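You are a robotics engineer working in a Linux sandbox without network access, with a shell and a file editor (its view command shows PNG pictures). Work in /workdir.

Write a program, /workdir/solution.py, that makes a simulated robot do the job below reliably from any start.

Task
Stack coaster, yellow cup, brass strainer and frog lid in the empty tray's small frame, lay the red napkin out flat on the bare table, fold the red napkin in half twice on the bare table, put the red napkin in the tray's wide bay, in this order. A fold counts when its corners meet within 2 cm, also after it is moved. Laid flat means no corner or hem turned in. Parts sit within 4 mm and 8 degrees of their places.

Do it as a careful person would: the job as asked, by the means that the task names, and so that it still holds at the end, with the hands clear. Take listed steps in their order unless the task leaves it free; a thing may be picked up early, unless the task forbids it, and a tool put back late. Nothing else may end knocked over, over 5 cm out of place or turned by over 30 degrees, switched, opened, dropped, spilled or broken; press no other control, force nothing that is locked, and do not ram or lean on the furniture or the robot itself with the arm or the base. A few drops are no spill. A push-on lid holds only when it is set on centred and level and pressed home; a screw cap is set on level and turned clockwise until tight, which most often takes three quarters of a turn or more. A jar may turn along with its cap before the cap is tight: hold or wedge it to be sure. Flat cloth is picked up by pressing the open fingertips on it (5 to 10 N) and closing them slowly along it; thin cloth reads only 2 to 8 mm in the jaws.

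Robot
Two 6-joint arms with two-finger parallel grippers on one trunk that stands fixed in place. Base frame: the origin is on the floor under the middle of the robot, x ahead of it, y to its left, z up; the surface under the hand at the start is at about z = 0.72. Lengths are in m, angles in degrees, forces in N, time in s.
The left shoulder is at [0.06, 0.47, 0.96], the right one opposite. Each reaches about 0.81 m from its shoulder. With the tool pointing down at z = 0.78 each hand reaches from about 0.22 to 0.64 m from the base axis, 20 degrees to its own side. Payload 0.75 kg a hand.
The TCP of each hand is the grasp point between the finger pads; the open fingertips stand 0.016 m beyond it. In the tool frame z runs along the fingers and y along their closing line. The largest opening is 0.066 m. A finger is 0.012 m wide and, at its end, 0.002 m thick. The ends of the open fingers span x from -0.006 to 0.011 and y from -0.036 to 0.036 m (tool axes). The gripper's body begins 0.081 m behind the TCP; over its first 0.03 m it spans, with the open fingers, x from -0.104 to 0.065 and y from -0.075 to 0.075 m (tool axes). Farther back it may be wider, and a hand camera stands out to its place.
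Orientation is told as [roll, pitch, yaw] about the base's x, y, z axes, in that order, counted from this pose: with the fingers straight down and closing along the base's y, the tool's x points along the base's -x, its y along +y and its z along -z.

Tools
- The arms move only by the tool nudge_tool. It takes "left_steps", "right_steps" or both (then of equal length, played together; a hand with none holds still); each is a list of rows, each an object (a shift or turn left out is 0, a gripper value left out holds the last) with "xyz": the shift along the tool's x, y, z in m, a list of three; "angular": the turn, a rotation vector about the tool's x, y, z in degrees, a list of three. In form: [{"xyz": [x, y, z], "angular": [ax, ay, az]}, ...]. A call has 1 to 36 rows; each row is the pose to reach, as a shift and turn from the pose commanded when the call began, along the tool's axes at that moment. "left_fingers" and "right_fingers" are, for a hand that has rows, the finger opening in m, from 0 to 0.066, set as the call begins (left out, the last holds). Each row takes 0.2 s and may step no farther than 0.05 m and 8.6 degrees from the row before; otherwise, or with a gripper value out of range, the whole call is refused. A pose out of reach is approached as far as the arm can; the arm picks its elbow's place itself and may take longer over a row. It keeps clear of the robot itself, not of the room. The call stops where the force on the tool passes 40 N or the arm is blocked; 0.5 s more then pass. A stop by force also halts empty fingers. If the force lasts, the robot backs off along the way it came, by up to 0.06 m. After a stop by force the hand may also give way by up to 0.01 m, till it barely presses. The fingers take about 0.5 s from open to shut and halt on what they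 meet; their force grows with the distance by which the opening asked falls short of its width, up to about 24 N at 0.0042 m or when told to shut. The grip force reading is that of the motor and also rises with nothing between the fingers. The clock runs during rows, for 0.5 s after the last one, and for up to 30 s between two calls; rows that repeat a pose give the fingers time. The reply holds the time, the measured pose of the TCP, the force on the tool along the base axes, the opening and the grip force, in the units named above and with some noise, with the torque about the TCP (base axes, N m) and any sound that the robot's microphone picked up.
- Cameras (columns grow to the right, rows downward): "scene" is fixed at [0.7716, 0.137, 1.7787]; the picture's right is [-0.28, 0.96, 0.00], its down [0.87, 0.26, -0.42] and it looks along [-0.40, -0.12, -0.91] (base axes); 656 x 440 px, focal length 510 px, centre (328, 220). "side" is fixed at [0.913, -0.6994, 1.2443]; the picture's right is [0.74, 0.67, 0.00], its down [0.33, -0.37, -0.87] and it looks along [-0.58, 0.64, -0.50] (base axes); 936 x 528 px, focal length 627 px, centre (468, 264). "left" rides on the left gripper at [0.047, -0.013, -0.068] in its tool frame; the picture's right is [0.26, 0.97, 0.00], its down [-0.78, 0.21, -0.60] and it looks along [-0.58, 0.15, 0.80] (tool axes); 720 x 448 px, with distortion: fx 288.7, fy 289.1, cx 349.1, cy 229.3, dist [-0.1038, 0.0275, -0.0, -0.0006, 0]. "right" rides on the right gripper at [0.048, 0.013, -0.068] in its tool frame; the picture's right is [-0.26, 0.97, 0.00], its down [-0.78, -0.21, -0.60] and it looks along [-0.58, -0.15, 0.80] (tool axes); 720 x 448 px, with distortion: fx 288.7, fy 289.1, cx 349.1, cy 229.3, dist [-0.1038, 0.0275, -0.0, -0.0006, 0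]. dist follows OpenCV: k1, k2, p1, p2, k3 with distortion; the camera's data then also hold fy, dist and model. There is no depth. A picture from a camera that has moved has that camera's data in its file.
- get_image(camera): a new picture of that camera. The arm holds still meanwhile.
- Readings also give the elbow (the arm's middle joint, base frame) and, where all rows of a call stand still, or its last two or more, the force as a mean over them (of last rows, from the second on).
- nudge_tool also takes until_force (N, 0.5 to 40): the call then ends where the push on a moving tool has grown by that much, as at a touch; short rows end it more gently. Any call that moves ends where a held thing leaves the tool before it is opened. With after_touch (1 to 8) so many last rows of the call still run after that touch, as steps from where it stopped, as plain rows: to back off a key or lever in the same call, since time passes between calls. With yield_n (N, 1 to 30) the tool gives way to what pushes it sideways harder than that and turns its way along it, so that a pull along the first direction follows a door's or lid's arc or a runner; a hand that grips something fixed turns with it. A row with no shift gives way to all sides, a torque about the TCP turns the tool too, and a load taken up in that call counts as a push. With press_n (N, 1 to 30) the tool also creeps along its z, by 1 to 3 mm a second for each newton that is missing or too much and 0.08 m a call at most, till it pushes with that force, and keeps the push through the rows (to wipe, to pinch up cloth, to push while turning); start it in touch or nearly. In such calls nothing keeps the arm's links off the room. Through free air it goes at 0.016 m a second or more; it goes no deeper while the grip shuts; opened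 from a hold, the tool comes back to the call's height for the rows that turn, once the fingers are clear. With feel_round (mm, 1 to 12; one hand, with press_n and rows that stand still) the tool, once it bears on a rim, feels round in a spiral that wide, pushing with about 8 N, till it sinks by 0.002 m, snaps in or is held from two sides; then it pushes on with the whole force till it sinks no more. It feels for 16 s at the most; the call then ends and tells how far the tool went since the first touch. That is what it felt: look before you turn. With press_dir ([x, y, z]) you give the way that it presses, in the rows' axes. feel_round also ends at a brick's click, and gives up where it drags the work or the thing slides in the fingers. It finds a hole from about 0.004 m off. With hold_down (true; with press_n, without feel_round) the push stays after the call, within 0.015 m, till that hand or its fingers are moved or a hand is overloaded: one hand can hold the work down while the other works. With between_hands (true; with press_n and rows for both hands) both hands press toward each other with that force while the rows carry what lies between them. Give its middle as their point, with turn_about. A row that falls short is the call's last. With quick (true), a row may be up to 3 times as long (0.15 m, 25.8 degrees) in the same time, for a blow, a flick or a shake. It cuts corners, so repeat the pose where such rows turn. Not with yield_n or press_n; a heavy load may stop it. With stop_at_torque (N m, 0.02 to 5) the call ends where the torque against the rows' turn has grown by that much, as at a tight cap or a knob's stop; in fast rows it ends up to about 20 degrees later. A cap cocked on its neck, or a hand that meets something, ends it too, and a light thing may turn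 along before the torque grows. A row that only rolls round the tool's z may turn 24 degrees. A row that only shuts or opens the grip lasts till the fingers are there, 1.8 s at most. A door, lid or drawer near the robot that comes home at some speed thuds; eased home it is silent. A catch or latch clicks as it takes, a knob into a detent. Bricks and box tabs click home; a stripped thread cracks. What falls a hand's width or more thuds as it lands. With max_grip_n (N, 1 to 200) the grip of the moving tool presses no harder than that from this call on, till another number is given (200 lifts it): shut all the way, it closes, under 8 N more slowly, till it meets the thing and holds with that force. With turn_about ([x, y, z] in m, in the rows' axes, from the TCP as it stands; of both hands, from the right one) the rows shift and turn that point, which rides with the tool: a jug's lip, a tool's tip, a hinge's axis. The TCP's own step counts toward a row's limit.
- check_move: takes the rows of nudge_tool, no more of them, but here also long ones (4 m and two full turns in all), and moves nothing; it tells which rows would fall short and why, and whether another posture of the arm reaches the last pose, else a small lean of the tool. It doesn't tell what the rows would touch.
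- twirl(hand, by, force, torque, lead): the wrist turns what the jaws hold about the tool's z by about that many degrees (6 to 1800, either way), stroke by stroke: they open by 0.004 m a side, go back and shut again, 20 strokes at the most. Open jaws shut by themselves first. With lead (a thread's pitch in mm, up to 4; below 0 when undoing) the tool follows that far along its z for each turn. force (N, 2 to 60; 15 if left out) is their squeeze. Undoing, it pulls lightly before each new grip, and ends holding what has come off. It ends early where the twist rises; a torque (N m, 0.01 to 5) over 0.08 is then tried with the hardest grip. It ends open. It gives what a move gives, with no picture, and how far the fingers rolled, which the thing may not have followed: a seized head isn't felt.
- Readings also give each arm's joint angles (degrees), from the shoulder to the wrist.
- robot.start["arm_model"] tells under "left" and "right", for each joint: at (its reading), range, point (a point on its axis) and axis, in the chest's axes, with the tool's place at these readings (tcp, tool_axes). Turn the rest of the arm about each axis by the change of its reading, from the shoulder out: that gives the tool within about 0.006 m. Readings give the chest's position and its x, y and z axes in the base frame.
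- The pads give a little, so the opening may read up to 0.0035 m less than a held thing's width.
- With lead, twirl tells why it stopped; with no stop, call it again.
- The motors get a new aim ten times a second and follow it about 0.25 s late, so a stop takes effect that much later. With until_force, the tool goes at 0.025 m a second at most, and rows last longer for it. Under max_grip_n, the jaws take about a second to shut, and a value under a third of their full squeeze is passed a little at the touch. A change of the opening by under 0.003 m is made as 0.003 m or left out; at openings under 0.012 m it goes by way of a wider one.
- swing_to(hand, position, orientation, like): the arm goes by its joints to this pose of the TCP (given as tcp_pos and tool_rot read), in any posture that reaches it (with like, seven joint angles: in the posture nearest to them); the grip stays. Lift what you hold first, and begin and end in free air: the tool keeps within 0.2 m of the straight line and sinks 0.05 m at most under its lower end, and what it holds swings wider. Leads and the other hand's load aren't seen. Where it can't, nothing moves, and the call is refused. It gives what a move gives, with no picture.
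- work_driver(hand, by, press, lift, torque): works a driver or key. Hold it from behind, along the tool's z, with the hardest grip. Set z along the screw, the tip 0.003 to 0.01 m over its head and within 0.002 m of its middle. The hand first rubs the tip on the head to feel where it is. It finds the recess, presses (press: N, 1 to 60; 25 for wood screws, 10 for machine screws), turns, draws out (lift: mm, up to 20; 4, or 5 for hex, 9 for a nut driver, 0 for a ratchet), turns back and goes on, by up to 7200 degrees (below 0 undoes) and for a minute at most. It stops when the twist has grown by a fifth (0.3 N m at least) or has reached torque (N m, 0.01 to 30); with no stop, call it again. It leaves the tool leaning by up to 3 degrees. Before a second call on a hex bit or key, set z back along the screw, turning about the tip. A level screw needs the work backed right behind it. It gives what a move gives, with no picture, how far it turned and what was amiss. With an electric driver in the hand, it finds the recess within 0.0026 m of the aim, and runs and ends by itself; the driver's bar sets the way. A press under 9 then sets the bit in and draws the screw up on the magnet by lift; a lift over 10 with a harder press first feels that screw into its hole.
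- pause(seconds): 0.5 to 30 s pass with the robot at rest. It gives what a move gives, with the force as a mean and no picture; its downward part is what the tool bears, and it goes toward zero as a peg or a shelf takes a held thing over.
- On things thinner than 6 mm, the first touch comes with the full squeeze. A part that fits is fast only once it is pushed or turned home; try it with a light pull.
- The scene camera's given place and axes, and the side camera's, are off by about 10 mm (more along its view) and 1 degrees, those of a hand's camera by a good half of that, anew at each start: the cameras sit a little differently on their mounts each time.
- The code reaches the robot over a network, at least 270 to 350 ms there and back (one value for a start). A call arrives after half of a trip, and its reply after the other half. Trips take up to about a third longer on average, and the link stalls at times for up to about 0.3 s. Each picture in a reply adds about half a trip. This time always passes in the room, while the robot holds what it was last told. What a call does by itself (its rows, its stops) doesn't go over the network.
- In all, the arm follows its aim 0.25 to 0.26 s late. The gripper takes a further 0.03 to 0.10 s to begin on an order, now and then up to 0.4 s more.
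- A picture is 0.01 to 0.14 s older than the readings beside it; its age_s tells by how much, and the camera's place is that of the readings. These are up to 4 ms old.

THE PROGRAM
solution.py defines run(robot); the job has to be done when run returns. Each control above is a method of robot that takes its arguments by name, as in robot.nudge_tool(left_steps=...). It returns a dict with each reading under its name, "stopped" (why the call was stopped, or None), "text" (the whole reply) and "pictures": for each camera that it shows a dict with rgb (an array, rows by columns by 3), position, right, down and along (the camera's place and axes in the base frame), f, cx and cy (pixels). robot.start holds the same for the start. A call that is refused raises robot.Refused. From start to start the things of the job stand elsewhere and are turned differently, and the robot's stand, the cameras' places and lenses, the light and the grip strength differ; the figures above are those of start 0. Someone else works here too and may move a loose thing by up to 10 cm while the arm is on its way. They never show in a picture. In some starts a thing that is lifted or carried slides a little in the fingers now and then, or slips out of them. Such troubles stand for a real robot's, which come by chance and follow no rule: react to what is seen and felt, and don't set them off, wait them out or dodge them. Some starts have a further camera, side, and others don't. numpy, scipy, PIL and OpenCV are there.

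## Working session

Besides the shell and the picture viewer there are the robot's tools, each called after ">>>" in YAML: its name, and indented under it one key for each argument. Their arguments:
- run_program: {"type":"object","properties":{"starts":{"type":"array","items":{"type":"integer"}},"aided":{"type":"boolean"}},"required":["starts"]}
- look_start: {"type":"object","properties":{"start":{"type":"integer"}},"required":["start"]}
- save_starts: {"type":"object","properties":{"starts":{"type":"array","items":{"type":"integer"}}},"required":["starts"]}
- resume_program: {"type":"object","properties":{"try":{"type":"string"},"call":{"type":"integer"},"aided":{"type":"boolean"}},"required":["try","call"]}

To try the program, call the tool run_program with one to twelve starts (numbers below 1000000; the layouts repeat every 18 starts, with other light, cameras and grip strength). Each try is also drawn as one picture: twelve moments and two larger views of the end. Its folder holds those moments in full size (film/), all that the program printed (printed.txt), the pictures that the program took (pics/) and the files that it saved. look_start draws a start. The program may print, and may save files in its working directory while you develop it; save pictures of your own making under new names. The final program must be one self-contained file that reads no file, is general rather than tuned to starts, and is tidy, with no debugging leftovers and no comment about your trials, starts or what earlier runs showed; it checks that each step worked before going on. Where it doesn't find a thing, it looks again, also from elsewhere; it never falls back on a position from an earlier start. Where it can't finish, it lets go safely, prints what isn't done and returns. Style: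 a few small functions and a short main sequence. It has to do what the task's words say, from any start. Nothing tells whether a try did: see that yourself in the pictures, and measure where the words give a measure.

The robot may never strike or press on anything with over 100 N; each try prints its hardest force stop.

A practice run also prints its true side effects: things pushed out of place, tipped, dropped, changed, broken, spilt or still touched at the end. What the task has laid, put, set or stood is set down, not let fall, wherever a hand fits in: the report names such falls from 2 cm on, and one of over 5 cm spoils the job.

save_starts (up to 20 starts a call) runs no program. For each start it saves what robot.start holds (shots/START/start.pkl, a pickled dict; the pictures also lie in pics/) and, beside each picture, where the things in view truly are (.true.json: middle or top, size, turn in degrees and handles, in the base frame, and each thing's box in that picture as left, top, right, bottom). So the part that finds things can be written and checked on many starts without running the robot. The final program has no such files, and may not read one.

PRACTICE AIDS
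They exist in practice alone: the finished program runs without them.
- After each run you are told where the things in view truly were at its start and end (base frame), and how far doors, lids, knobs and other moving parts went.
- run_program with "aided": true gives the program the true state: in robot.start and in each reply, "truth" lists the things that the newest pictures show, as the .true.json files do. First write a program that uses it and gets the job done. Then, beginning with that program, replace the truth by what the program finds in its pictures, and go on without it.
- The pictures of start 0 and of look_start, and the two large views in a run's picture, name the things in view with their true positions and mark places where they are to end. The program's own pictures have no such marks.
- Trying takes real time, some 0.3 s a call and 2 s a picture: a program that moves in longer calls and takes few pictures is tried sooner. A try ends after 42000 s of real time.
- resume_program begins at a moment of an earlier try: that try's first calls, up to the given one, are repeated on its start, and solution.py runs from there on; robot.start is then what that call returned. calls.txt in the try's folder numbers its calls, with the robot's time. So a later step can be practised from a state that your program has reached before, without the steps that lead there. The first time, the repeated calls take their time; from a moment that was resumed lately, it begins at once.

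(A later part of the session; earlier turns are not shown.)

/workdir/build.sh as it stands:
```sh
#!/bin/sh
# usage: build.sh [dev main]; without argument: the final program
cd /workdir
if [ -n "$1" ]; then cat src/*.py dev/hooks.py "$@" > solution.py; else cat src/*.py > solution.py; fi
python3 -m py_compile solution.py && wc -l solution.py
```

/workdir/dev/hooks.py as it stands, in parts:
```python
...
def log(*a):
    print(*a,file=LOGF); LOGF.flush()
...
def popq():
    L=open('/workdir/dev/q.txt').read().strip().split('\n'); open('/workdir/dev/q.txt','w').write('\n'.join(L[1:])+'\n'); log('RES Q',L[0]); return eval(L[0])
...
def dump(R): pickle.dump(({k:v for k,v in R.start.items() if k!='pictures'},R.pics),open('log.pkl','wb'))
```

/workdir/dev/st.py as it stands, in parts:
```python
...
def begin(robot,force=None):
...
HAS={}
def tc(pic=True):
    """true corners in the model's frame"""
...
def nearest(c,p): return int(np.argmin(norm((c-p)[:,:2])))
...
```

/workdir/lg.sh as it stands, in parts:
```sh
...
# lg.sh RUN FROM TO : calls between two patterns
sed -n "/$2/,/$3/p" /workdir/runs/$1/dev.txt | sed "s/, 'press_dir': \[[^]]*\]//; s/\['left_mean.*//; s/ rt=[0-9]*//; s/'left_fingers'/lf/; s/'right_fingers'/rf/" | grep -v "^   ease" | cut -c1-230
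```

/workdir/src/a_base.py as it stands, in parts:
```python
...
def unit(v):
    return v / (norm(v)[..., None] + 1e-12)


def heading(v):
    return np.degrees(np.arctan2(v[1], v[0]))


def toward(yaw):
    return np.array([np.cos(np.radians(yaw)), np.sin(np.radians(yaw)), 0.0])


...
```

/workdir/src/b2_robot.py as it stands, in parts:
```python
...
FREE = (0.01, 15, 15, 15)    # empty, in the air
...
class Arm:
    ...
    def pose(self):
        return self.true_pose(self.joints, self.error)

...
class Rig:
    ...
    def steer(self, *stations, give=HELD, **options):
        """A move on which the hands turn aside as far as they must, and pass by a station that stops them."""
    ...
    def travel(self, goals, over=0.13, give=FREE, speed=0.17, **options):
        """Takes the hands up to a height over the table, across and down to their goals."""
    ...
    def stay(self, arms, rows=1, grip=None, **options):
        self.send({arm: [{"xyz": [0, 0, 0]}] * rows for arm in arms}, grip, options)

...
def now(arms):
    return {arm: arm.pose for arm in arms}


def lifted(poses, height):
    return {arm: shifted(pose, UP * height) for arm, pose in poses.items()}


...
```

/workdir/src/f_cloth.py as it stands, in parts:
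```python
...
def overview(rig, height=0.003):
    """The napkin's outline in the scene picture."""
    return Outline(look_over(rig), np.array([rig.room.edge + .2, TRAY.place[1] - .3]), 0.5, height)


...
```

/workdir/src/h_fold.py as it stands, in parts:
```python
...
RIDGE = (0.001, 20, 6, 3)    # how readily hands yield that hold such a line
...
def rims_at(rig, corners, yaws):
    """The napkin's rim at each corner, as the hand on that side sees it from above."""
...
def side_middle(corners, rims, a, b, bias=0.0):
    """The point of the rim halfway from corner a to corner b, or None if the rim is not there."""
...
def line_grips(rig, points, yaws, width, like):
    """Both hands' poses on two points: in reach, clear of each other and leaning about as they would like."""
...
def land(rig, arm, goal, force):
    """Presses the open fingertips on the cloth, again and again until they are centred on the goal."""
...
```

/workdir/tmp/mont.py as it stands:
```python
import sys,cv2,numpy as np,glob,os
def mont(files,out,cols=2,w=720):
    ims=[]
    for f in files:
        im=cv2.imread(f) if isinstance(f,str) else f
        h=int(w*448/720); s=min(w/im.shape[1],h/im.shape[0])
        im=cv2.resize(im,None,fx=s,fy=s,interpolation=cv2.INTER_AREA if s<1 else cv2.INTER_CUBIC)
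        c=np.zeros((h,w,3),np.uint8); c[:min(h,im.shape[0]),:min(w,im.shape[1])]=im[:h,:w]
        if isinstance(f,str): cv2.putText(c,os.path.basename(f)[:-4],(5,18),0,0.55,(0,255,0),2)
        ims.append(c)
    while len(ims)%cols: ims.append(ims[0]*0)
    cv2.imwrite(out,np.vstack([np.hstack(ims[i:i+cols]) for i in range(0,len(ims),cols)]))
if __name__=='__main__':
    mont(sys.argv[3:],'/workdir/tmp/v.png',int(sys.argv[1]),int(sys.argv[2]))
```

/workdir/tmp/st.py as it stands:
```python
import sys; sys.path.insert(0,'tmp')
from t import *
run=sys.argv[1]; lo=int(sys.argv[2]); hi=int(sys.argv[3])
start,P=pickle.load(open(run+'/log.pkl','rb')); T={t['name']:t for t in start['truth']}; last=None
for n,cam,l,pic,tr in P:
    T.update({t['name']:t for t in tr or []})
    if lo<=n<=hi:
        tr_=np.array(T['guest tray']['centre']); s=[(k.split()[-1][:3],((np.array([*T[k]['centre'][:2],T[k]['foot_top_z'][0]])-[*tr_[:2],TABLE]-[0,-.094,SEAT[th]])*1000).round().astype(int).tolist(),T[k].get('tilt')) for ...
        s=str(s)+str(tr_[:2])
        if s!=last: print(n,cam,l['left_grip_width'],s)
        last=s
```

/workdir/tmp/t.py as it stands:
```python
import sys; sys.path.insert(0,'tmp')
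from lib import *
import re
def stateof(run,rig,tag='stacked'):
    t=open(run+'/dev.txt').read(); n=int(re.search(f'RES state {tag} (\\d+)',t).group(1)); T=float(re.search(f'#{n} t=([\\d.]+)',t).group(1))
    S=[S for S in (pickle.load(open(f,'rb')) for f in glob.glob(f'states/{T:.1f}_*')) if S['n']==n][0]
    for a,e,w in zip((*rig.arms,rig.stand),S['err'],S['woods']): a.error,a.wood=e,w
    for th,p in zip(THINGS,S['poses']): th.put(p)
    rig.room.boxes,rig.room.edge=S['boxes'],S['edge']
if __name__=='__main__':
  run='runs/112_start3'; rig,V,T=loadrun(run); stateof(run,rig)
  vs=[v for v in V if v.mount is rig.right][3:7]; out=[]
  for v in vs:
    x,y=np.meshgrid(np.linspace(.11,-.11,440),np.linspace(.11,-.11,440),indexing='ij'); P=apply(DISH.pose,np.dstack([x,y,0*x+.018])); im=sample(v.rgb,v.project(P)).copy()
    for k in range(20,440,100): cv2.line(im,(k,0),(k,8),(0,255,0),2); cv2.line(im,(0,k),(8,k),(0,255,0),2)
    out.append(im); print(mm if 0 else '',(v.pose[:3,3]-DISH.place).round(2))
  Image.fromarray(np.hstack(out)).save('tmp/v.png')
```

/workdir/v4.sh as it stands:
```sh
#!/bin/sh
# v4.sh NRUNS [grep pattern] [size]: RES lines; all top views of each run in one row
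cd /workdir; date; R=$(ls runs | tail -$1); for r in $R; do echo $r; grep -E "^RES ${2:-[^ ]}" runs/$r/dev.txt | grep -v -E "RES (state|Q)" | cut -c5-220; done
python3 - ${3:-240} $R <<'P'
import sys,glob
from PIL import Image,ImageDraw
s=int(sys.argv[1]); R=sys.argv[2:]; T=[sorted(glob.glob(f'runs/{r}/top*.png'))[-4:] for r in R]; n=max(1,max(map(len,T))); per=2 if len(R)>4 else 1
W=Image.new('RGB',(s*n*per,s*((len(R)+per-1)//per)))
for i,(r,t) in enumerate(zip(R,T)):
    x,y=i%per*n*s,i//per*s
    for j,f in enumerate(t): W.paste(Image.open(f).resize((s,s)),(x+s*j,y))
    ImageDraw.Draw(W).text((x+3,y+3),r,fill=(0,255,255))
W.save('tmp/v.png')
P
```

View /workdir/tmp/v.png

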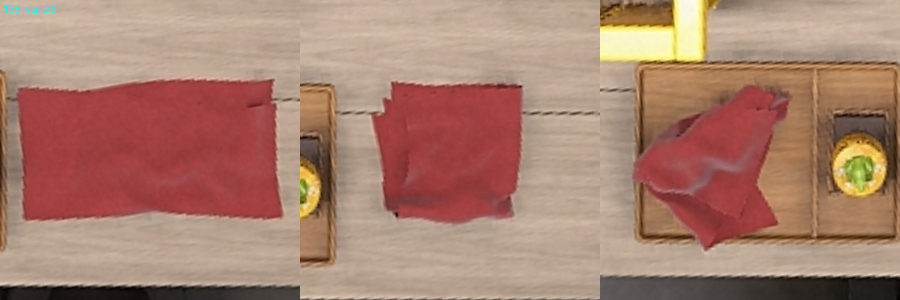

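```bash
cd /workdir && for r in 133_start36 138_start36; do echo $r; awk '/RES +grips|RES ends r/{f=1} f{print} /RES +pinch/{exit}' runs/$r/dev.txt | grep -E "^#|miss" | grep -v pic | cut -c1-250 | sed -e 's/rt=[0-9]* //' -e "s/'press_dir': \[[^]]*\]/pd/" | tail -32; done
```

```text
133_start36
#193 t=340.5 6 {'max_grip_n': 200, 'left_fingers': 0.04, 'right_fingers': 0.04} l:[0.4072, 0.1014, 0.7855][-2.2, -16.4, -83.5] F[1.0, 0.0, 4.1] w0.0399 r:[0.4158, -0.1216, 0.7883][0.0, -17.0, 86.1] F[1.8, 1.6, 3.4] w0.0399  
   miss l [ 1.6 -0.4  1.8]
   miss r [3.2 0.1 4.9]
#194 t=341.5 1 {} l:[0.4063, 0.1011, 0.7747][-1.9, -16.4, -84.0] F[0.9, -0.4, 3.7] w0.0399  
   miss l [ 0.6 -0.8  1. ]
#195 t=343.1 4 {} l:[0.406, 0.1005, 0.7452][-1.8, -15.8, -84.0] F[-4.2, 4.9, 4.5] w0.0399  
   miss l [ 0.  -1.5  1.4]
#196 t=344.5 3 {'press_n': 8, pd} l:[0.4089, 0.0974, 0.7428][-1.3, -16.5, -83.9] F[-5.8, 5.5, 12.1] w0.0401  ['left_mean force: [-5.56, 5.43, 8.58]', 'right_mean force:
#197 t=345.7 2 {} l:[0.3997, 0.1117, 0.7637][-2.5, -15.2, -83.7] F[6.1, -6.9, -5.5] w0.0399  
   miss l [ -3.2   5.2 -10. ]
#198 t=347.1 3 {} l:[0.4035, 0.1064, 0.7471][-1.8, -16.3, -84.0] F[-5.3, 5.1, 3.5] w0.0399  
   miss l [ 0.4 -0.6  3.4]
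#199 t=348.5 3 {'press_n': 8, pd} l:[0.406, 0.1033, 0.7427][-1.5, -16.9, -83.9] F[-5.9, 6.5, 10.5] w0.0399  ['left_mean force: [-5.15, 5.2, 6.47]', 'right_mean force: [-
#200 t=349.5 1 {} r:[0.4131, -0.1219, 0.7746][0.6, -17.0, 86.0] F[1.4, 1.1, 3.8] w0.0399  
   miss r [0.1 0.1 1.2]
#201 t=351.1 4 {} r:[0.413, -0.1221, 0.7432][0.2, -16.9, 86.3] F[-4.5, -4.1, 3.3] w0.0399  
   miss r [-0.3  0.4 -0.3]
#202 t=352.5 3 {'press_n': 8, pd} r:[0.4154, -0.1196, 0.741][-0.2, -17.4, 86.1] F[-6.8, -7.0, 13.6] w0.0401  ['left_mean force: [-4.14, 4.78, 9.18]', 'right_mean force: [
#203 t=353.8 2 {} r:[0.4079, -0.1284, 0.764][0.9, -16.2, 85.9] F[7.4, 6.5, -5.4] w0.0399  
   miss r [-3.2 -3.3 -9.4]
#204 t=355.2 3 {} r:[0.4112, -0.1258, 0.7454][0.5, -16.7, 85.9] F[-6.3, -4.0, 3.8] w0.0399  
   miss r [-0.1 -0.1  1.9]
#205 t=356.6 3 {'press_n': 8, pd} r:[0.4146, -0.1238, 0.7411][-0.3, -17.1, 86.1] F[-7.3, -5.4, 10.1] w0.0401  ['left_mean force: [-3.91, 3.76, 8.85]', 'right_mean force:
#206 t=357.8 2 {} r:[0.4059, -0.1256, 0.7652][0.8, -16.4, 86.0] F[7.8, 6.0, -6.5] w0.0399  
   miss r [-3.8 -1.5 -8.2]
#207 t=359.2 3 {} r:[0.4105, -0.1236, 0.7469][0.3, -16.9, 86.2] F[-4.5, -4.4, 3.2] w0.0399  
   miss r [0.6 1.1 3.4]
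#208 t=360.6 3 {'press_n': 8, pd} r:[0.4129, -0.1217, 0.7412][-0.1, -17.3, 86.2] F[-6.9, -5.3, 10.3] w0.0399  ['left_mean force: [-3.07, 3.53, 8.8]', 'right_mean force: 
#209 t=366.6 2 {'press_n': 8, pd, 'left_fingers': 0.02, 'right_fingers': 0.02} l:[0.4089, 0.1001, 0.7426][-1.0, -17.5, -84.0] F[-1.9, 2.0, 11.2] w0.0199 r:[0.4159, -0.119
#210 t=372.4 1 {'press_n': 8, pd, 'left_fingers': 0.0, 'right_fingers': 0.0} l:[0.4086, 0.0993, 0.7428][-0.8, -17.8, -84.4] F[-0.5, 0.9, 11.4] w0.0025 r:[0.4165, -0.1194
138_start36
#189 t=337.9 10 {'max_grip_n': 200, 'left_fingers': 0.04, 'right_fingers': 0.04} l:[0.4029, 0.1005, 0.7844][-1.8, -15.9, -83.6] F[1.7, -1.2, 2.3] w0.0399 r:[0.4147, -0.1176, 0.7843][0.3, -17.1, 87.6] F[-2.5, -2.6, 1.8] w0.0399  
   miss l [-4.  -1.2  0.8]
   miss r [-2.7  3.8  0.9]
#190 t=339.0 1 {} l:[0.4088, 0.1028, 0.7746][-2.0, -16.3, -82.6] F[-5.3, 5.5, 3.3] w0.0399  
   miss l [1.7 0.9 0.9]
#191 t=340.7 4 {} l:[0.4079, 0.1013, 0.7434][-2.2, -16.2, -83.1] F[-6.4, 4.7, 3.6] w0.0399  
   miss l [ 0.3 -0.7 -0.4]
#192 t=342.1 3 {'press_n': 8, pd} l:[0.4107, 0.0978, 0.7427][-1.5, -16.8, -83.5] F[-5.4, 5.7, 12.2] w0.0399  ['left_mean force: [-5.72, 5.63, 8.88]', 'right_mean force: [
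#193 t=343.3 2 {} l:[0.4015, 0.1105, 0.7621][-2.7, -15.5, -82.8] F[6.0, -6.5, -6.1] w0.0399  
   miss l [ -2.7   4.3 -11.6]
#194 t=344.7 3 {} l:[0.4042, 0.1044, 0.7482][-2.1, -15.8, -82.8] F[-5.2, 5.9, 3.7] w0.0399  
   miss l [-0.1 -2.1  4.5]
#195 t=346.1 3 {'press_n': 8, pd} l:[0.4067, 0.1026, 0.7426][-1.6, -16.2, -82.9] F[-4.9, 5.1, 8.7] w0.0399  ['left_mean force: [-4.96, 5.05, 5.64]', 'right_mean force: [
#196 t=347.1 1 {} r:[0.4176, -0.1225, 0.7731][0.8, -16.8, 87.2] F[-0.1, -0.3, 3.0] w0.0399  
   miss r [-0.  -1.1 -0.3]
#197 t=348.7 4 {} r:[0.4182, -0.1212, 0.7452][0.0, -16.7, 87.1] F[0.9, 0.4, 3.1] w0.0399  
   miss r [0.5 0.8 1.7]
#198 t=350.1 3 {'press_n': 8, pd} r:[0.4187, -0.1203, 0.7409][-0.1, -17.1, 86.9] F[-5.8, -7.0, 15.5] w0.0401  ['left_mean force: [-4.4, 4.74, 8.81]', 'right_mean force: [
#199 t=352.6 2 {'press_n': 8, pd, 'left_fingers': 0.02, 'right_fingers': 0.02} l:[0.4092, 0.0994, 0.7425][-1.2, -17.1, -83.1] F[-1.2, 2.4, 13.2] w0.0197 r:[0.419, -0.1
#200 t=358.4 1 {'left_fingers': 0.0, 'right_fingers': 0.0} l:[0.4091, 0.0987, 0.7427][-1.2, -17.3, -82.9] F[-1.5, 1.6, 12.7] w0.0023 r:[0.4194, -0.118, 0.7409][-0.6, -17.3, 87.6] F[-4.2, -3.9, 9.9] w0.0021  ['left_mean force: [-0.49, 1.12, 11.7
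```

```bash
cd /workdir && ls runs/138_start36/pics | tr '\n' ' '; python3 tmp/mont.py 2 720 $(ls runs/138_start36/pics/*_left.png | sort -V | sed -n '4,5p') $(ls runs/138_start36/pics/*_right.png | sort -V | sed -n '3,4p')
```

```text
221_left.json 221_left.png 222_right.json 222_right.png 224_left.json 224_left.png 225_right.json 225_right.png 239_side.json 239_side.png 248_side.json 248_side.png 252_scene.json 252_scene.png 253_scene.json 253_scene.png 264_left.json 264_left.png 265_right.json 265_right.png 267_left.json 267_left.png 268_right.json 268_right.png 296_side.json 296_side.png 305_side.json 305_side.png 309_scene.json 309_scene.png 310_scene.json 310_scene.png 313_left.json 313_left.png 320_side.json 320_side.png 330_side.json 330_side.png 332_scene.json 332_scene.png 333_side.json 333_side.png 
```

View /workdir/tmp/v.png

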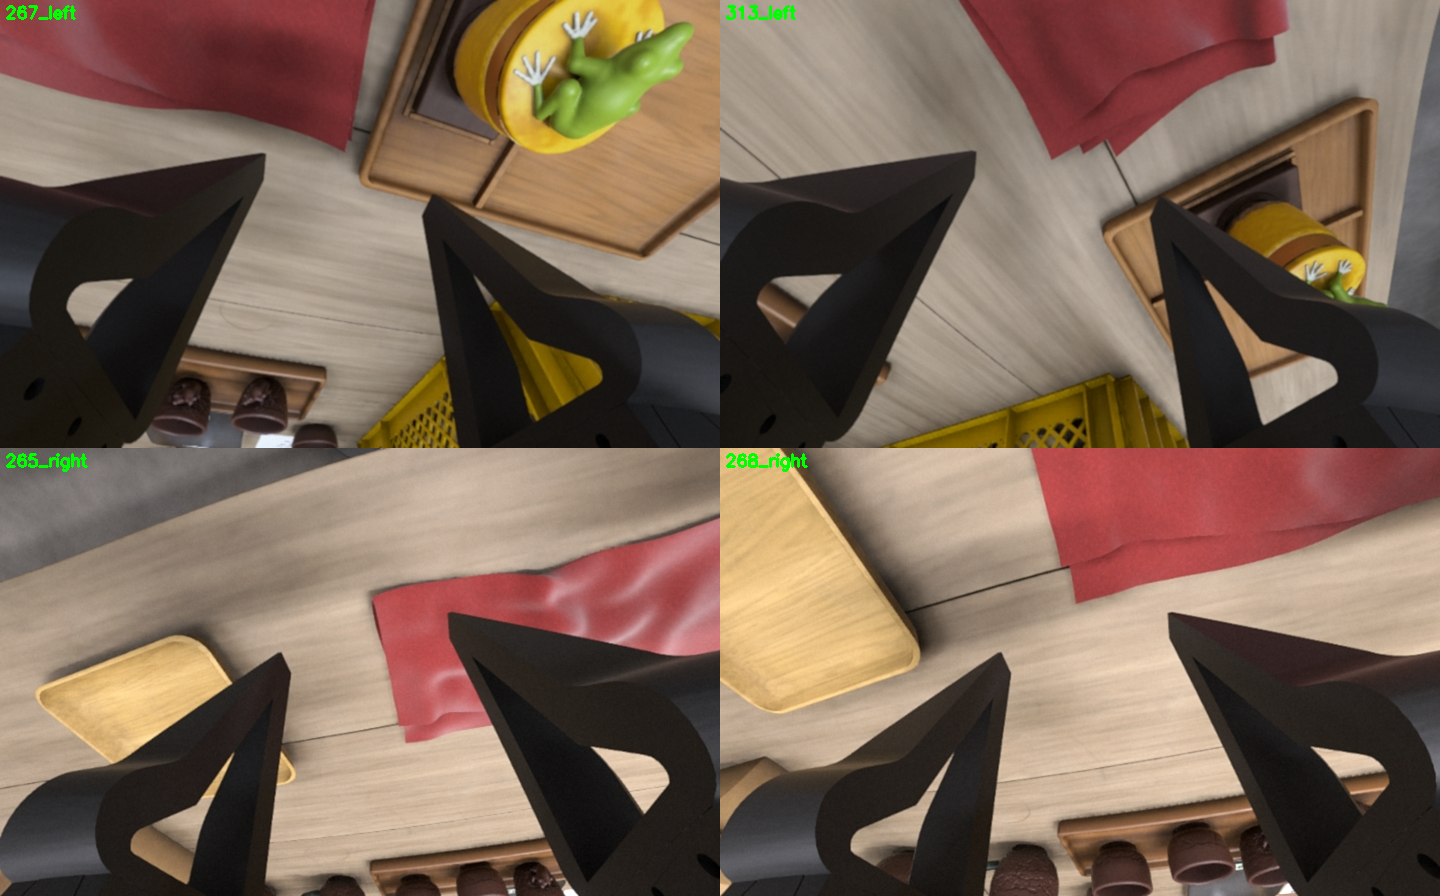

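```bash
cd /workdir && cat > pin.sh <<'EOF'
#!/bin/sh
# pin.sh RUN N: calls of the N-th pinch
awk -v n=$2 '/RES +grips/{k++} k==n{print} k==n&&/RES +pinch/{exit}' /workdir/runs/$1/dev.txt | grep -E "press_n|fingers': 0.0,|RES +(pinch|landed)" | sed -e 's/rt=[0-9]* //' -e "s/'press_dir': \[[^]]*\]/pd/" -e "s/\['left_mean.*//" -e "s/'left_fingers': [0-9.]*, 'right_fingers'/w/" | cut -c1-230
EOF
chmod +x pin.sh; ./pin.sh 138_start36 2; ./pin.sh 137_start0 2; grep -h -E "RES middle|RES side 1" runs/1[0-3][0-9]_*/dev.txt | cut -c1-200 | tail -44
```

```text
#231 t=425.5 3 {'press_n': 10, pd} l:[0.4576, 0.0297, 0.7447][-2.0, -8.3, 6.0] F[-1.5, 1.9, 6.1] w0.0636  
#234 t=429.2 3 {'press_n': 10, pd} l:[0.4611, 0.0265, 0.7463][-2.7, -8.7, 6.0] F[-6.5, 6.8, 5.8] w0.0636  
#237 t=433.1 3 {'press_n': 10, pd} l:[0.4548, 0.034, 0.7413][-2.0, -8.6, 5.8] F[-7.4, 9.0, 9.0] w0.0636  
#240 t=437.2 3 {'press_n': 10, pd} l:[0.4554, 0.0328, 0.7413][-2.1, -8.1, 6.0] F[-6.2, 7.1, 8.9] w0.0636  
#243 t=441.7 3 {'press_n': 10, pd} r:[0.3384, 0.0343, 0.7356][4.4, -33.8, -1.9] F[-2.6, -5.9, 11.0] w0.0638  
#246 t=445.7 3 {'press_n': 10, pd} r:[0.3328, 0.0264, 0.7362][5.1, -32.8, -3.1] F[-5.2, -9.9, 8.3] w0.0636  
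#249 t=449.8 3 {'press_n': 10, pd} r:[0.3365, 0.0291, 0.736][4.4, -33.2, -2.7] F[-3.5, -9.8, 9.2] w0.0638  
#250 t=452.1 2 {'press_n': 10, pd, w: 0.04} l:[0.4589, 0.0309, 0.741][-2.6, -9.1, 6.1] F[-7.5, 9.4, 13.4] w0.0399 r:[0.339, 0.0346, 0.7358][5.4, -34.0, -2.5] F[-4.3, -11.1, 13.5] w0.038  
#251 t=453.6 2 {'press_n': 10, pd, w: 0.02} l:[0.4598, 0.0316, 0.7408][-2.6, -9.1, 6.1] F[-5.2, 5.9, 12.9] w0.0193 r:[0.3402, 0.035, 0.7356][5.7, -34.0, -2.8] F[-1.4, -5.1, 12.3] w0.0191  
#252 t=459.5 1 {w: 0.0} l:[0.4599, 0.0311, 0.7408][-2.8, -9.0, 6.2] F[0.2, 0.1, 12.0] w0.0042 r:[0.3405, 0.0354, 0.7355][6.3, -34.0, -3.7] F[-1.5, -4.1, 11.9] w0.0027  
RES  pinch True [0.0042, 0.0027] [[-3, -1], [-3, 7]] [[-103, 22], [-94, 32], [123, 4], [116, -17]]
#220 t=418.6 3 {'press_n': 10, pd} l:[0.4574, 0.0391, 0.7459][-1.9, -3.4, 2.4] F[-3.4, 3.6, 3.1] w0.0643  ["left hand out of reach, approached as far as the arm can: row 1 (row 1: the arm would meet the robot's body; short by 0.0 
#223 t=422.5 3 {'press_n': 10, pd} l:[0.454, 0.0419, 0.7432][-2.0, -3.3, 2.4] F[-8.8, 9.7, 4.4] w0.0643  
#226 t=426.7 3 {'press_n': 10, pd} r:[0.3376, 0.0479, 0.7362][4.1, -28.5, -5.4] F[-4.1, -11.4, 10.6] w0.064  
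#229 t=431.0 3 {'press_n': 10, pd} r:[0.3376, 0.0469, 0.7369][4.3, -27.9, -5.6] F[-3.9, -11.6, 6.7] w0.064  
RES landed [([1, 0, -1], 'hd0 t5>-4'), ([1, 1, 3], 'hd-0 t30>0')]
#230 t=433.1 2 {'press_n': 10, pd, 'left_fingers': 0.04} l:[0.4555, 0.0373, 0.7411][-2.7, -4.1, 2.6] F[-3.0, 2.5, 13.7] w0.0405  
#231 t=435.1 2 {'press_n': 10, pd, 'right_fingers': 0.04} r:[0.3414, 0.0525, 0.7365][5.3, -28.8, -5.6] F[-4.8, -11.7, 13.0] w0.0405  
#232 t=437.0 2 {'press_n': 10, pd, 'left_fingers': 0.02} l:[0.4579, 0.038, 0.7409][-2.7, -4.3, 2.6] F[-1.7, 2.6, 12.0] w0.0192  
#233 t=438.8 2 {'press_n': 10, pd, 'right_fingers': 0.02} r:[0.3435, 0.0523, 0.7361][5.4, -28.9, -5.7] F[-3.0, -8.7, 13.4] w0.0189  
#234 t=440.5 1 {'press_n': 10, pd, 'left_fingers': 0.0} l:[0.4588, 0.0369, 0.7409][-2.9, -4.6, 2.6] F[0.4, -0.4, 11.4] w0.0024  
#235 t=446.3 1 {'press_n': 10, pd, 'right_fingers': 0.0} r:[0.3451, 0.0535, 0.7363][5.9, -28.9, -6.2] F[0.1, -4.0, 12.3] w0.0035  
RES pinch2 0.0024 0.0035 [[21, 114, 9], [17, 123, 7], [-23, -122, -1], [-2, -92, 1]]
RES middle True 0.0029 0.0026 [1, -29, 11] [-3, 18, 15] [[-110, 24, -12], [-142, 10, -12], [103, 9, -12], [106, 14, -9]]
RES middle False 0.0 0.0026 [3, -34, 18] [2, 28, 3] [[-135, 2, -18], [-144, 8, -19], [123, -4, -19], [121, -10, -10]]
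RES middle True 0.0017 0.0035 [5, -35, 9] [2, 22, 3] [[-111, 26, -10], [-131, 23, -10], [122, 0, -10], [123, -5, -1]]
RES middle True 0.0026 0.0038 [14, -30, 15] [3, 34, 39] [[-109, 28, -15], [-132, 28, -16], [89, 13, -16], [93, 21, -14]]
RES middle True 0.0061 0.0029 [9, -33, 15] [5, 42, 59] [[-112, 8, -15], [-132, 4, -16], [91, 8, -16], [90, 10, -9]]
RES middle True 0.0029 0.0041 [5, -34, 1] [0, 25, 4] [[-80, 36, 2], [-112, 41, -2], [104, 25, -2], [105, 21, 6]]
RES side 1 [139, -3] [-7, 270] [[-5, 0, 13], [-1, 5, 1], [273, -4, 1], [258, -13, 2]]
RES middle True 0.0076 0.004 [0, -38, 4] [4, 22, 4] [[-118, 36, -1], [-114, 37, -5], [101, 48, -5], [91, 36, -4]]
RES side 1 [140, 1] [-7, 270] [[6, 14, 6], [-7, -2, 1], [270, 3, 1], [264, -14, 2]]
RES middle True 0.0031 0.0039 [2, -36, 4] [6, 21, 3] [[-106, 37, -3], [-123, 14, -5], [116, 38, -5], [102, 30, -4]]
RES side 1 [141, 17] [-1, 267] [[15, 9, 1], [-2, 2, 1], [267, 42, 1], [279, 0, 1]]
RES middle False 0.0027 0.0 [11, -40, 3] [3, 24, 226] [[-89, 54, -4], [-122, 45, -4], [78, 75, -4], [94, 40, -4]]
RES side 1 [145, 11] [-5, 279] [[-7, 3, 5], [7, 5, 1], [261, 10, 1], [275, -11, 18]]
RES middle True 0.0036 0.0036 [3, -34, 6] [1, 24, 3] [[-124, 30, -5], [-108, 28, -6], [92, 36, -7], [103, 22, 8]]
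RES side 1 [144, -3] [-2, 275] [[3, 6, 7], [-2, 4, 1], [275, -3, 1], [267, -14, 2]]
RES middle True 0.0036 0.0044 [3, -35, 5] [3, 24, 3] [[-109, 41, -4], [-116, 39, -6], [105, 40, -6], [96, 30, -5]]
RES side 1 [143, 27] [-1, 271] [[16, 2, 13], [2, 0, 1], [275, 34, 1], [284, -1, 5]]
RES middle True 0.0021 0.0023 [4, -32, 3] [1, 22, 3] [[-106, 7, 8], [-111, 12, -4], [98, 37, -4], [123, -5, -1]]
RES side 1 [138, 4] [-14, 273] [[-12, 15, 14], [-4, 5, 1], [275, -11, 1], [234, -17, 2]]
RES middle True 0.0028 0.0043 [3, -36, 5] [7, 20, 2] [[-111, 43, 10], [-93, 38, -6], [114, 19, -6], [55, 17, -5]]
```

```bash
cd /workdir && cat > dev/x22.py <<'EOF'
def probe(rig,goals,width,force,steps,tag):
    o=HAS['o1']; L,R_=rig.arms
    rig.travel(lifted(goals, .04), over=.06, give=RIDGE, grip=width, max_grip_n=200)
    c0=tc(); 
    for arm in goals: land(rig, arm, goals[arm], force)
    ax=unit(goals[L][:3,1]*[1,1,0]); ax=ax*np.sign(ax[0]+ax[1]); down = -unit(sum(arm.pose[2, :3] for arm in goals))
    own=(L,L,R_,R_) if tag=='flat' else [L]*4
    log('RES start',tag,[round((c0[i]-goals[a][:3,3])@ax*1000) for i,a in zip(o,own)])
    def rep(w):
        c=tc(); log('RES',w,[round(a.width*1000,1) for a in rig.arms],'hand',[round((a.tip-goals[a][:3,3])@ax*1000,1) for a in rig.arms],'z',[round((a.tip-goals[a][:3,3])[2]*1000,1) for a in rig.arms],'moved',[round((c[i]-c0[i])@ax*1000) for i in o])
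    rep('land')
    for w in steps:
        rig.stay(rig.arms, 2, w/1000, press_n=force, press_dir=down.tolist()); rep(w)
    rig.steer(lifted(now(rig.arms),.04),give=FREE); rep('up')
def run(robot):
    P.update(popq()); R,rig,tag,X=begin(robot,P.get('force')); HAS.update(rig=rig,o1=X.get('o1'))
    try:
        if tag=='laid':
            corners=X['corners']; c=tc(False); HAS['o1']=[nearest(c,corners[k]) for k in (0,3,1,2)]
            yaw = heading(corners[0] - corners[1] + corners[3] - corners[2]) - 90
            rims = rims_at(rig, corners, (yaw - 90, yaw + 90))
            left, right = side_middle(corners, rims, 0, 3, -.003), side_middle(corners, rims, 1, 2, -.003); line = heading(left - right)
            for off,w,steps in P['plan']:
                d=toward(line-90)*off/1000
                goals = line_grips(rig, [left - toward(line) * .012+d, right + toward(line) * .012+d], (line - 180, line), w/1000, (15, 15))
                probe(rig,goals,w/1000,P.get('f',8),steps,'flat')
        else:
            corners=overview(rig).corners(); yaw=heading(corners[0] - corners[1]) - 90
            rims = rims_at(rig, corners, (yaw, yaw)); crease, hems = side_middle(corners, rims, 1, 0), side_middle(corners, rims, 2, 3); line = heading(hems - crease)
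            for off,w,steps in P['plan']:
                d=toward(line+90)*off/1000
                goals=line_grips(rig, [hems - toward(line) * P.get('in',.022)+d, crease + toward(line) * .008+d], (line, line), .064, (-15, 20))
                probe(rig,goals,w/1000,P.get('f',10),steps,'strip')
    except Trouble as e: log('RES Trouble',e); tc()
    except Exception: log('RES Error',traceback.format_exc()[-600:])
    dump(R)
EOF
./build.sh dev/st.py dev/log2.py dev/x22.py; cat > dev/q.txt <<'EOF'
dict(plan=[(0,64,[60,56,52,48,44,40,36,32,28,24,20,16,0,20,40,64]),(6,64,[60,56,52,48,44,40,32,24,16,0,20,40,64])])
dict(plan=[(0,64,[60,56,52,48,44,40,36,32,28,24,20,16,0,20,40,64]),(6,64,[60,56,52,48,44,40,32,24,16,0,20,40,64])])
EOF
```

```text
1800 solution.py
```

>>> resume_program:
  try: "runs/131_start36"
  call: 182
  aided: true

```text
start 36: the program ran to its end; ended at 458 s after 107 calls; force stops 0; side effects: none; picture: runs/139_start36/film.png
truly, at the start (base frame, m): wooden coaster middle [0.597, 0.286, 0.728], turned 164.0 degrees; yellow guest cup middle [0.587, 0.156, 0.745], turned 103.0 degrees; brass strainer middle [0.428, 0.124, 0.736], turned 94.0 degrees; frog lid middle [0.366, 0.035, 0.737], turned -45.0 degrees; red napkin middle [0.399, -0.296, 0.738], its own corners [[0.318, -0.228, 0.749], [0.323, -0.365, 0.748], [0.481, -0.365, 0.725], [0.466, -0.215, 0.73]], 31% lying open; bare table top [0.493, 0.04, 0.72], turned -90.0 degrees; tray's wide bay top [0.385, 0.364, 0.726], turned -90.0 degrees; bamboo dish middle [0.401, -0.297, 0.731], turned -86.0 degrees; purple-banded tea cup middle [0.665, 0.535, 0.876], turned 171.0 degrees; wood-grain tea cup middle [0.711, 0.613, 0.87], turned 170.0 degrees; loop-handled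 frog bowl middle [0.711, 0.683, 0.835], turned -167.0 degrees
truly, at the end (base frame, m): wooden coaster middle [0.386, 0.225, 0.734], turned -90.0 degrees; yellow guest cup middle [0.386, 0.225, 0.765], turned 65.0 degrees; brass strainer middle [0.386, 0.226, 0.784], turned 99.0 degrees; frog lid middle [0.386, 0.226, 0.811], turned 6.0 degrees; red napkin middle [0.406, -0.012, 0.724], its own corners [[0.524, 0.14, 0.725], [0.27, 0.105, 0.721], [0.303, -0.161, 0.721], [0.541, -0.12, 0.722]], 87% lying open; bare table top [0.493, 0.04, 0.72], turned -90.0 degrees; tray's wide bay top [0.385, 0.364, 0.726], turned -90.0 degrees; bamboo dish middle [0.402, -0.297, 0.731], turned -86.0 degrees; guest tray middle [0.385, 0.32, 0.728], turned -90.0 degrees; moss-glazed tasting cup middle [0.799, -0.031, 0.754], turned 150.0 degrees; white-rimmed tasting cup middle [0.795, 0.153, 0.754], turned -160.0 degrees; black tasting cup middle [0.824, -0.13, 0.756], turned 125.0 degrees; spare wooden slat middle [0.692, 0.385, 0.886], turned -90.0 degrees; wooden tea tray middle [0.815, 0.015, 0.73], turned -91.0 degrees; tea serving jug middle [0.813, -0.269, 0.764], turned -130.0 degrees; pitted tasting cup middle [0.827, 0.057, 0.756], turned 175.0 degrees
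```

>>> resume_program:
  try: "runs/136_start38"
  call: 224
  aided: true

```text
start 38: the program ran to its end; ended at 542 s after 99 calls; force stops 0; side effects: none; picture: runs/140_start38/film.png
truly, at the start (base frame, m): wooden coaster middle [0.743, 0.305, 0.728], turned 52.0 degrees; yellow guest cup middle [0.667, 0.168, 0.745], turned 3.0 degrees; brass strainer middle [0.491, 0.064, 0.736], turned -88.0 degrees; frog lid middle [0.484, 0.175, 0.737], turned -159.0 degrees; red napkin middle [0.527, -0.272, 0.738], its own corners [[0.443, -0.208, 0.749], [0.455, -0.345, 0.748], [0.613, -0.337, 0.725], [0.591, -0.188, 0.73]], 31% lying open; bare table top [0.593, 0.09, 0.72], turned -90.0 degrees; tray's wide bay top [0.485, 0.414, 0.726], turned -90.0 degrees; guest tray middle [0.485, 0.37, 0.728], turned -90.0 degrees; bamboo dish middle [0.53, -0.273, 0.731], turned -83.0 degrees
truly, at the end (base frame, m): wooden coaster middle [0.486, 0.276, 0.734], turned 90.0 degrees; yellow guest cup middle [0.486, 0.276, 0.765], turned -14.0 degrees; brass strainer middle [0.486, 0.276, 0.784], turned -69.0 degrees; frog lid middle [0.487, 0.276, 0.811], turned 153.0 degrees; red napkin middle [0.448, 0.035, 0.724], its own corners [[0.505, 0.178, 0.724], [0.483, 0.18, 0.721], [0.528, -0.084, 0.721], [0.53, -0.077, 0.729]], 48% lying open; bare table top [0.593, 0.09, 0.72], turned -90.0 degrees; tray's wide bay top [0.485, 0.414, 0.726], turned -90.0 degrees; bamboo dish middle [0.53, -0.273, 0.731], turned -83.0 degrees; guest tray middle [0.485, 0.37, 0.728], turned -90.0 degrees; moss-glazed tasting cup middle [0.899, 0.019, 0.754], turned 150.0 degrees; wooden tea tray middle [0.915, 0.065, 0.73], turned -91.0 degrees; white-rimmed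 tasting cup middle [0.895, 0.203, 0.754], turned -160.0 degrees
```

```bash
cd /workdir && ./v4.sh 2 .
```

```text
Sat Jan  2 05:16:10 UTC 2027
139_start36
 ends 0 3 [[-132, 1], [138, -1]] [[-129, 4, 1], [141, 1, 4]] rim [-3] 124
 ends 1 2 [[-126, -3], [132, 3]] [[-126, 0, 5], [134, 0, 2]] rim [5] 124
 grips [15 15] [0, 241]
start flat [-129, 141, -126, 134]
land [64.0, 64.0] hand [np.float64(0.6), np.float64(0.8)] z [np.float64(-0.8), np.float64(-2.4)] moved [-1, -1, 1, 1]
60 [60.5, 60.5] hand [np.float64(1.1), np.float64(3.3)] z [np.float64(-0.7), np.float64(-2.4)] moved [1, -1, 1, 1]
56 [55.6, 55.6] hand [np.float64(1.3), np.float64(3.8)] z [np.float64(-0.7), np.float64(-2.4)] moved [3, -3, 1, 0]
52 [51.0, 52.5] hand [np.float64(1.2), np.float64(4.6)] z [np.float64(-0.7), np.float64(-2.3)] moved [5, -4, 3, 0]
48 [46.2, 47.3] hand [np.float64(1.7), np.float64(5.1)] z [np.float64(-0.6), np.float64(-2.4)] moved [8, -6, 5, 0]
44 [42.4, 44.3] hand [np.float64(1.2), np.float64(5.4)] z [np.float64(-0.7), np.float64(-2.3)] moved [9, -8, 8, -3]
40 [38.6, 39.9] hand [np.float64(0.6), np.float64(5.8)] z [np.float64(-0.5), np.float64(-2.4)] moved [11, -11, 11, -5]
36 [35.7, 35.9] hand [np.float64(2.1), np.float64(6.0)] z [np.float64(-0.2), np.float64(-2.4)] moved [15, -12, 13, -6]
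32 [29.6, 32.3] hand [np.float64(1.3), np.float64(6.7)] z [np.float64(-0.5), np.float64(-2.2)] moved [16, -14, 17, -7]
28 [27.1, 28.6] hand [np.float64(1.1), np.float64(7.0)] z [np.float64(-0.6), np.float64(-2.2)] moved [18, -17, 20, -7]
24 [22.5, 22.9] hand [np.float64(0.9), np.float64(6.5)] z [np.float64(-0.7), np.float64(-2.5)] moved [20, -20, 22, -8]
20 [18.7, 17.6] hand [np.float64(0.4), np.float64(6.1)] z [np.float64(-0.8), np.float64(-2.5)] moved [21, -22, 24, -10]
16 [14.9, 15.1] hand [np.float64(0.3), np.float64(6.2)] z [np.float64(-0.8), np.float64(-2.5)] moved [23, -24, 26, -12]
0 [2.5, 2.5] hand [np.float64(1.1), np.float64(6.4)] z [np.float64(-0.9), np.float64(-2.3)] moved [26, -35, 42, -19]
20 [19.5, 19.3] hand [np.float64(1.8), np.float64(7.4)] z [np.float64(-0.9), np.float64(-2.2)] moved [18, -27, 30, -10]
40 [40.3, 40.3] hand [np.float64(3.7), np.float64(9.3)] z [np.float64(-0.7), np.float64(-1.9)] moved [9, -14, 23, 3]
64 [64.0, 64.0] hand [np.float64(6.0), np.float64(10.6)] z [np.float64(-0.5), np.float64(-1.8)] moved [0, -13, 18, 3]
up [64.5, 64.5] hand [np.float64(-4.5), np.float64(0.6)] z [np.float64(25.3), np.float64(24.8)] moved [-1, -11, 14, -2]
 grips [15 15] [0, 241]
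start flat [-136, 124, -119, 126]
land [63.6, 64.3] hand [np.float64(1.1), np.float64(0.4)] z [np.float64(-0.9), np.float64(-2.2)] moved [1, 1, 0, 1]
60 [60.3, 60.5] hand [np.float64(3.2), np.float64(1.3)] z [np.float64(-0.9), np.float64(-2.3)] moved [6, 2, 2, 1]
56 [54.6, 55.6] hand [np.float64(3.1), np.float64(1.5)] z [np.float64(-0.9), np.float64(-2.3)] moved [7, 1, 5, -1]
52 [50.8, 50.0] hand [np.float64(2.8), np.float64(1.7)] z [np.float64(-0.8), np.float64(-2.3)] moved [9, -2, 7, -2]
48 [46.2, 47.0] hand [np.float64(2.8), np.float64(2.0)] z [np.float64(-0.8), np.float64(-2.5)] moved [11, -4, 9, -3]
44 [43.0, 42.2] hand [np.float64(2.5), np.float64(2.2)] z [np.float64(-0.6), np.float64(-2.5)] moved [13, -6, 12, -5]
40 [38.4, 38.6] hand [np.float64(2.9), np.float64(2.2)] z [np.float64(-0.7), np.float64(-2.5)] moved [15, -8, 14, -7]
32 [31.5, 31.9] hand [np.float64(3.3), np.float64(2.5)] z [np.float64(-0.7), np.float64(-2.5)] moved [19, -12, 19, -11]
24 [24.4, 22.3] hand [np.float64(3.4), np.float64(2.9)] z [np.float64(-0.8), np.float64(-2.6)] moved [23, -16, 23, -15]
16 [14.7, 15.5] hand [np.float64(2.8), np.float64(3.2)] z [np.float64(-0.9), np.float64(-2.6)] moved [27, -20, 28, -20]
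0 [2.7, 2.7] hand [np.float64(3.1), np.float64(3.4)] z [np.float64(-0.8), np.float64(-2.4)] moved [33, -26, 37, -26]
20 [19.5, 19.7] hand [np.float64(4.3), np.float64(4.6)] z [np.float64(-0.8), np.float64(-2.2)] moved [26, -16, 28, -17]
40 [39.3, 39.5] hand [np.float64(6.5), np.float64(5.5)] z [np.float64(-0.6), np.float64(-2.4)] moved [18, -1, 20, -5]
64 [64.0, 63.2] hand [np.float64(8.6), np.float64(7.1)] z [np.float64(-0.4), np.float64(-2.2)] moved [9, -1, 11, 5]
up [64.5, 63.4] hand [np.float64(-3.4), np.float64(1.9)] z [np.float64(26.1), np.float64(26.8)] moved [2, -3, 8, 2]
140_start38
 overview 0.0363 [138, 287] 0 0.91 [136, 271, 132, 275] (0.5, 0.74)
 ends 1 0 [[-138, -4], [138, 4]] [] rim [-1] 61
 ends 2 3 [[-138, 3], [138, -3]] [[-141, -5, 1], [-137, 1, 10], [132, -12, 1], [140, -3, 6]] rim [-1] 122
 grips [20 50] [9, 97]
start strip [133, 139, -140, -137]
land [64.0, 63.7] hand [np.float64(0.6), np.float64(-1.0)] z [np.float64(33.0), np.float64(-4.5)] moved [2, 3, 2, 3]
60 [59.9, 59.1] hand [np.float64(-1.4), np.float64(1.8)] z [np.float64(24.9), np.float64(-4.5)] moved [4, 5, 3, 4]
56 [55.9, 55.4] hand [np.float64(-0.6), np.float64(2.7)] z [np.float64(13.5), np.float64(-4.5)] moved [5, 5, 4, 5]
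52 [52.1, 51.6] hand [np.float64(-0.1), np.float64(2.9)] z [np.float64(0.3), np.float64(-4.5)] moved [5, 5, 5, 5]
48 [48.3, 46.7] hand [np.float64(-2.9), np.float64(2.7)] z [np.float64(0.5), np.float64(-4.4)] moved [2, 3, 6, 6]
44 [45.1, 43.2] hand [np.float64(-3.9), np.float64(3.0)] z [np.float64(0.4), np.float64(-4.4)] moved [-1, -1, 7, 7]
40 [40.5, 39.4] hand [np.float64(-3.5), np.float64(4.1)] z [np.float64(0.3), np.float64(-4.5)] moved [-4, -4, 7, 7]
36 [34.6, 34.8] hand [np.float64(-3.1), np.float64(4.0)] z [np.float64(0.5), np.float64(-4.5)] moved [-6, -7, 8, 10]
32 [31.1, 31.3] hand [np.float64(-2.9), np.float64(4.3)] z [np.float64(0.4), np.float64(-4.5)] moved [-8, -8, 11, 13]
28 [27.3, 27.8] hand [np.float64(-2.4), np.float64(4.2)] z [np.float64(-0.0), np.float64(-4.5)] moved [-9, -10, 13, 16]
24 [23.5, 24.3] hand [np.float64(-2.3), np.float64(4.0)] z [np.float64(-0.0), np.float64(-4.5)] moved [-11, -12, 15, 17]
20 [19.2, 19.2] hand [np.float64(-2.2), np.float64(4.4)] z [np.float64(-0.0), np.float64(-4.5)] moved [-13, -14, 18, 19]
16 [14.6, 15.9] hand [np.float64(-2.1), np.float64(5.0)] z [np.float64(0.1), np.float64(-4.2)] moved [-15, -16, 20, 21]
0 [8.1, 2.2] hand [np.float64(-6.4), np.float64(9.9)] z [np.float64(0.0), np.float64(-3.6)] moved [-16, -22, 23, 25]
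20 [20.0, 20.3] hand [np.float64(-8.6), np.float64(12.1)] z [np.float64(0.6), np.float64(-4.0)] moved [-12, -19, 17, 19]
40 [39.7, 40.2] hand [np.float64(-11.4), np.float64(13.6)] z [np.float64(1.3), np.float64(-3.7)] moved [-6, -13, 16, 18]
64 [63.2, 64.0] hand [np.float64(-13.8), np.float64(15.5)] z [np.float64(1.9), np.float64(-3.2)] moved [3, -2, 12, 11]
up [63.7, 64.3] hand [np.float64(-2.8), np.float64(4.2)] z [np.float64(22.8), np.float64(15.3)] moved [8, 4, 13, 10]
 grips [20 50] [4, 97]
start strip [135, 137, -133, -132]
land [63.7, 64.5] hand [np.float64(0.8), np.float64(0.3)] z [np.float64(37.2), np.float64(-4.3)] moved [0, 1, 0, -1]
60 [59.7, 58.6] hand [np.float64(1.3), np.float64(4.4)] z [np.float64(29.1), np.float64(-4.1)] moved [1, 2, 1, 0]
56 [55.9, 54.8] hand [np.float64(1.0), np.float64(5.9)] z [np.float64(18.1), np.float64(-4.2)] moved [2, 3, 2, 1]
52 [51.8, 51.3] hand [np.float64(1.1), np.float64(6.5)] z [np.float64(6.4), np.float64(-4.0)] moved [2, 3, 2, 2]
48 [47.8, 47.5] hand [np.float64(0.3), np.float64(6.5)] z [np.float64(0.2), np.float64(-4.3)] moved [2, 3, 3, 2]
44 [42.4, 42.7] hand [np.float64(-1.1), np.float64(6.0)] z [np.float64(-0.1), np.float64(-4.4)] moved [-1, -1, 4, 4]
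40 [39.7, 39.2] hand [np.float64(-0.7), np.float64(6.0)] z [np.float64(-0.2), np.float64(-4.4)] moved [-2, -2, 4, 4]
32 [30.0, 32.7] hand [np.float64(-1.6), np.float64(6.6)] z [np.float64(-0.1), np.float64(-4.4)] moved [-8, -8, 7, 9]
24 [22.4, 22.4] hand [np.float64(-1.5), np.float64(7.4)] z [np.float64(-0.3), np.float64(-4.5)] moved [-15, -15, 9, 11]
16 [15.7, 16.2] hand [np.float64(-2.1), np.float64(7.4)] z [np.float64(-0.1), np.float64(-4.4)] moved [-20, -22, 13, 17]
0 [2.4, 6.2] hand [np.float64(-2.7), np.float64(7.9)] z [np.float64(-0.4), np.float64(-4.3)] moved [-21, -26, 18, 24]
20 [20.3, 20.0] hand [np.float64(-4.9), np.float64(9.0)] z [np.float64(-0.2), np.float64(-4.2)] moved [-13, -20, 11, 16]
40 [40.0, 40.0] hand [np.float64(-6.4), np.float64(10.7)] z [np.float64(0.3), np.float64(-4.1)] moved [-5, -13, 9, 14]
64 [63.7, 63.7] hand [np.float64(-9.4), np.float64(12.5)] z [np.float64(0.7), np.float64(-3.7)] moved [4, -2, 5, 12]
up [64.0, 64.0] hand [np.float64(0.5), np.float64(0.7)] z [np.float64(20.0), np.float64(11.2)] moved [10, 4, 12, 18]
```

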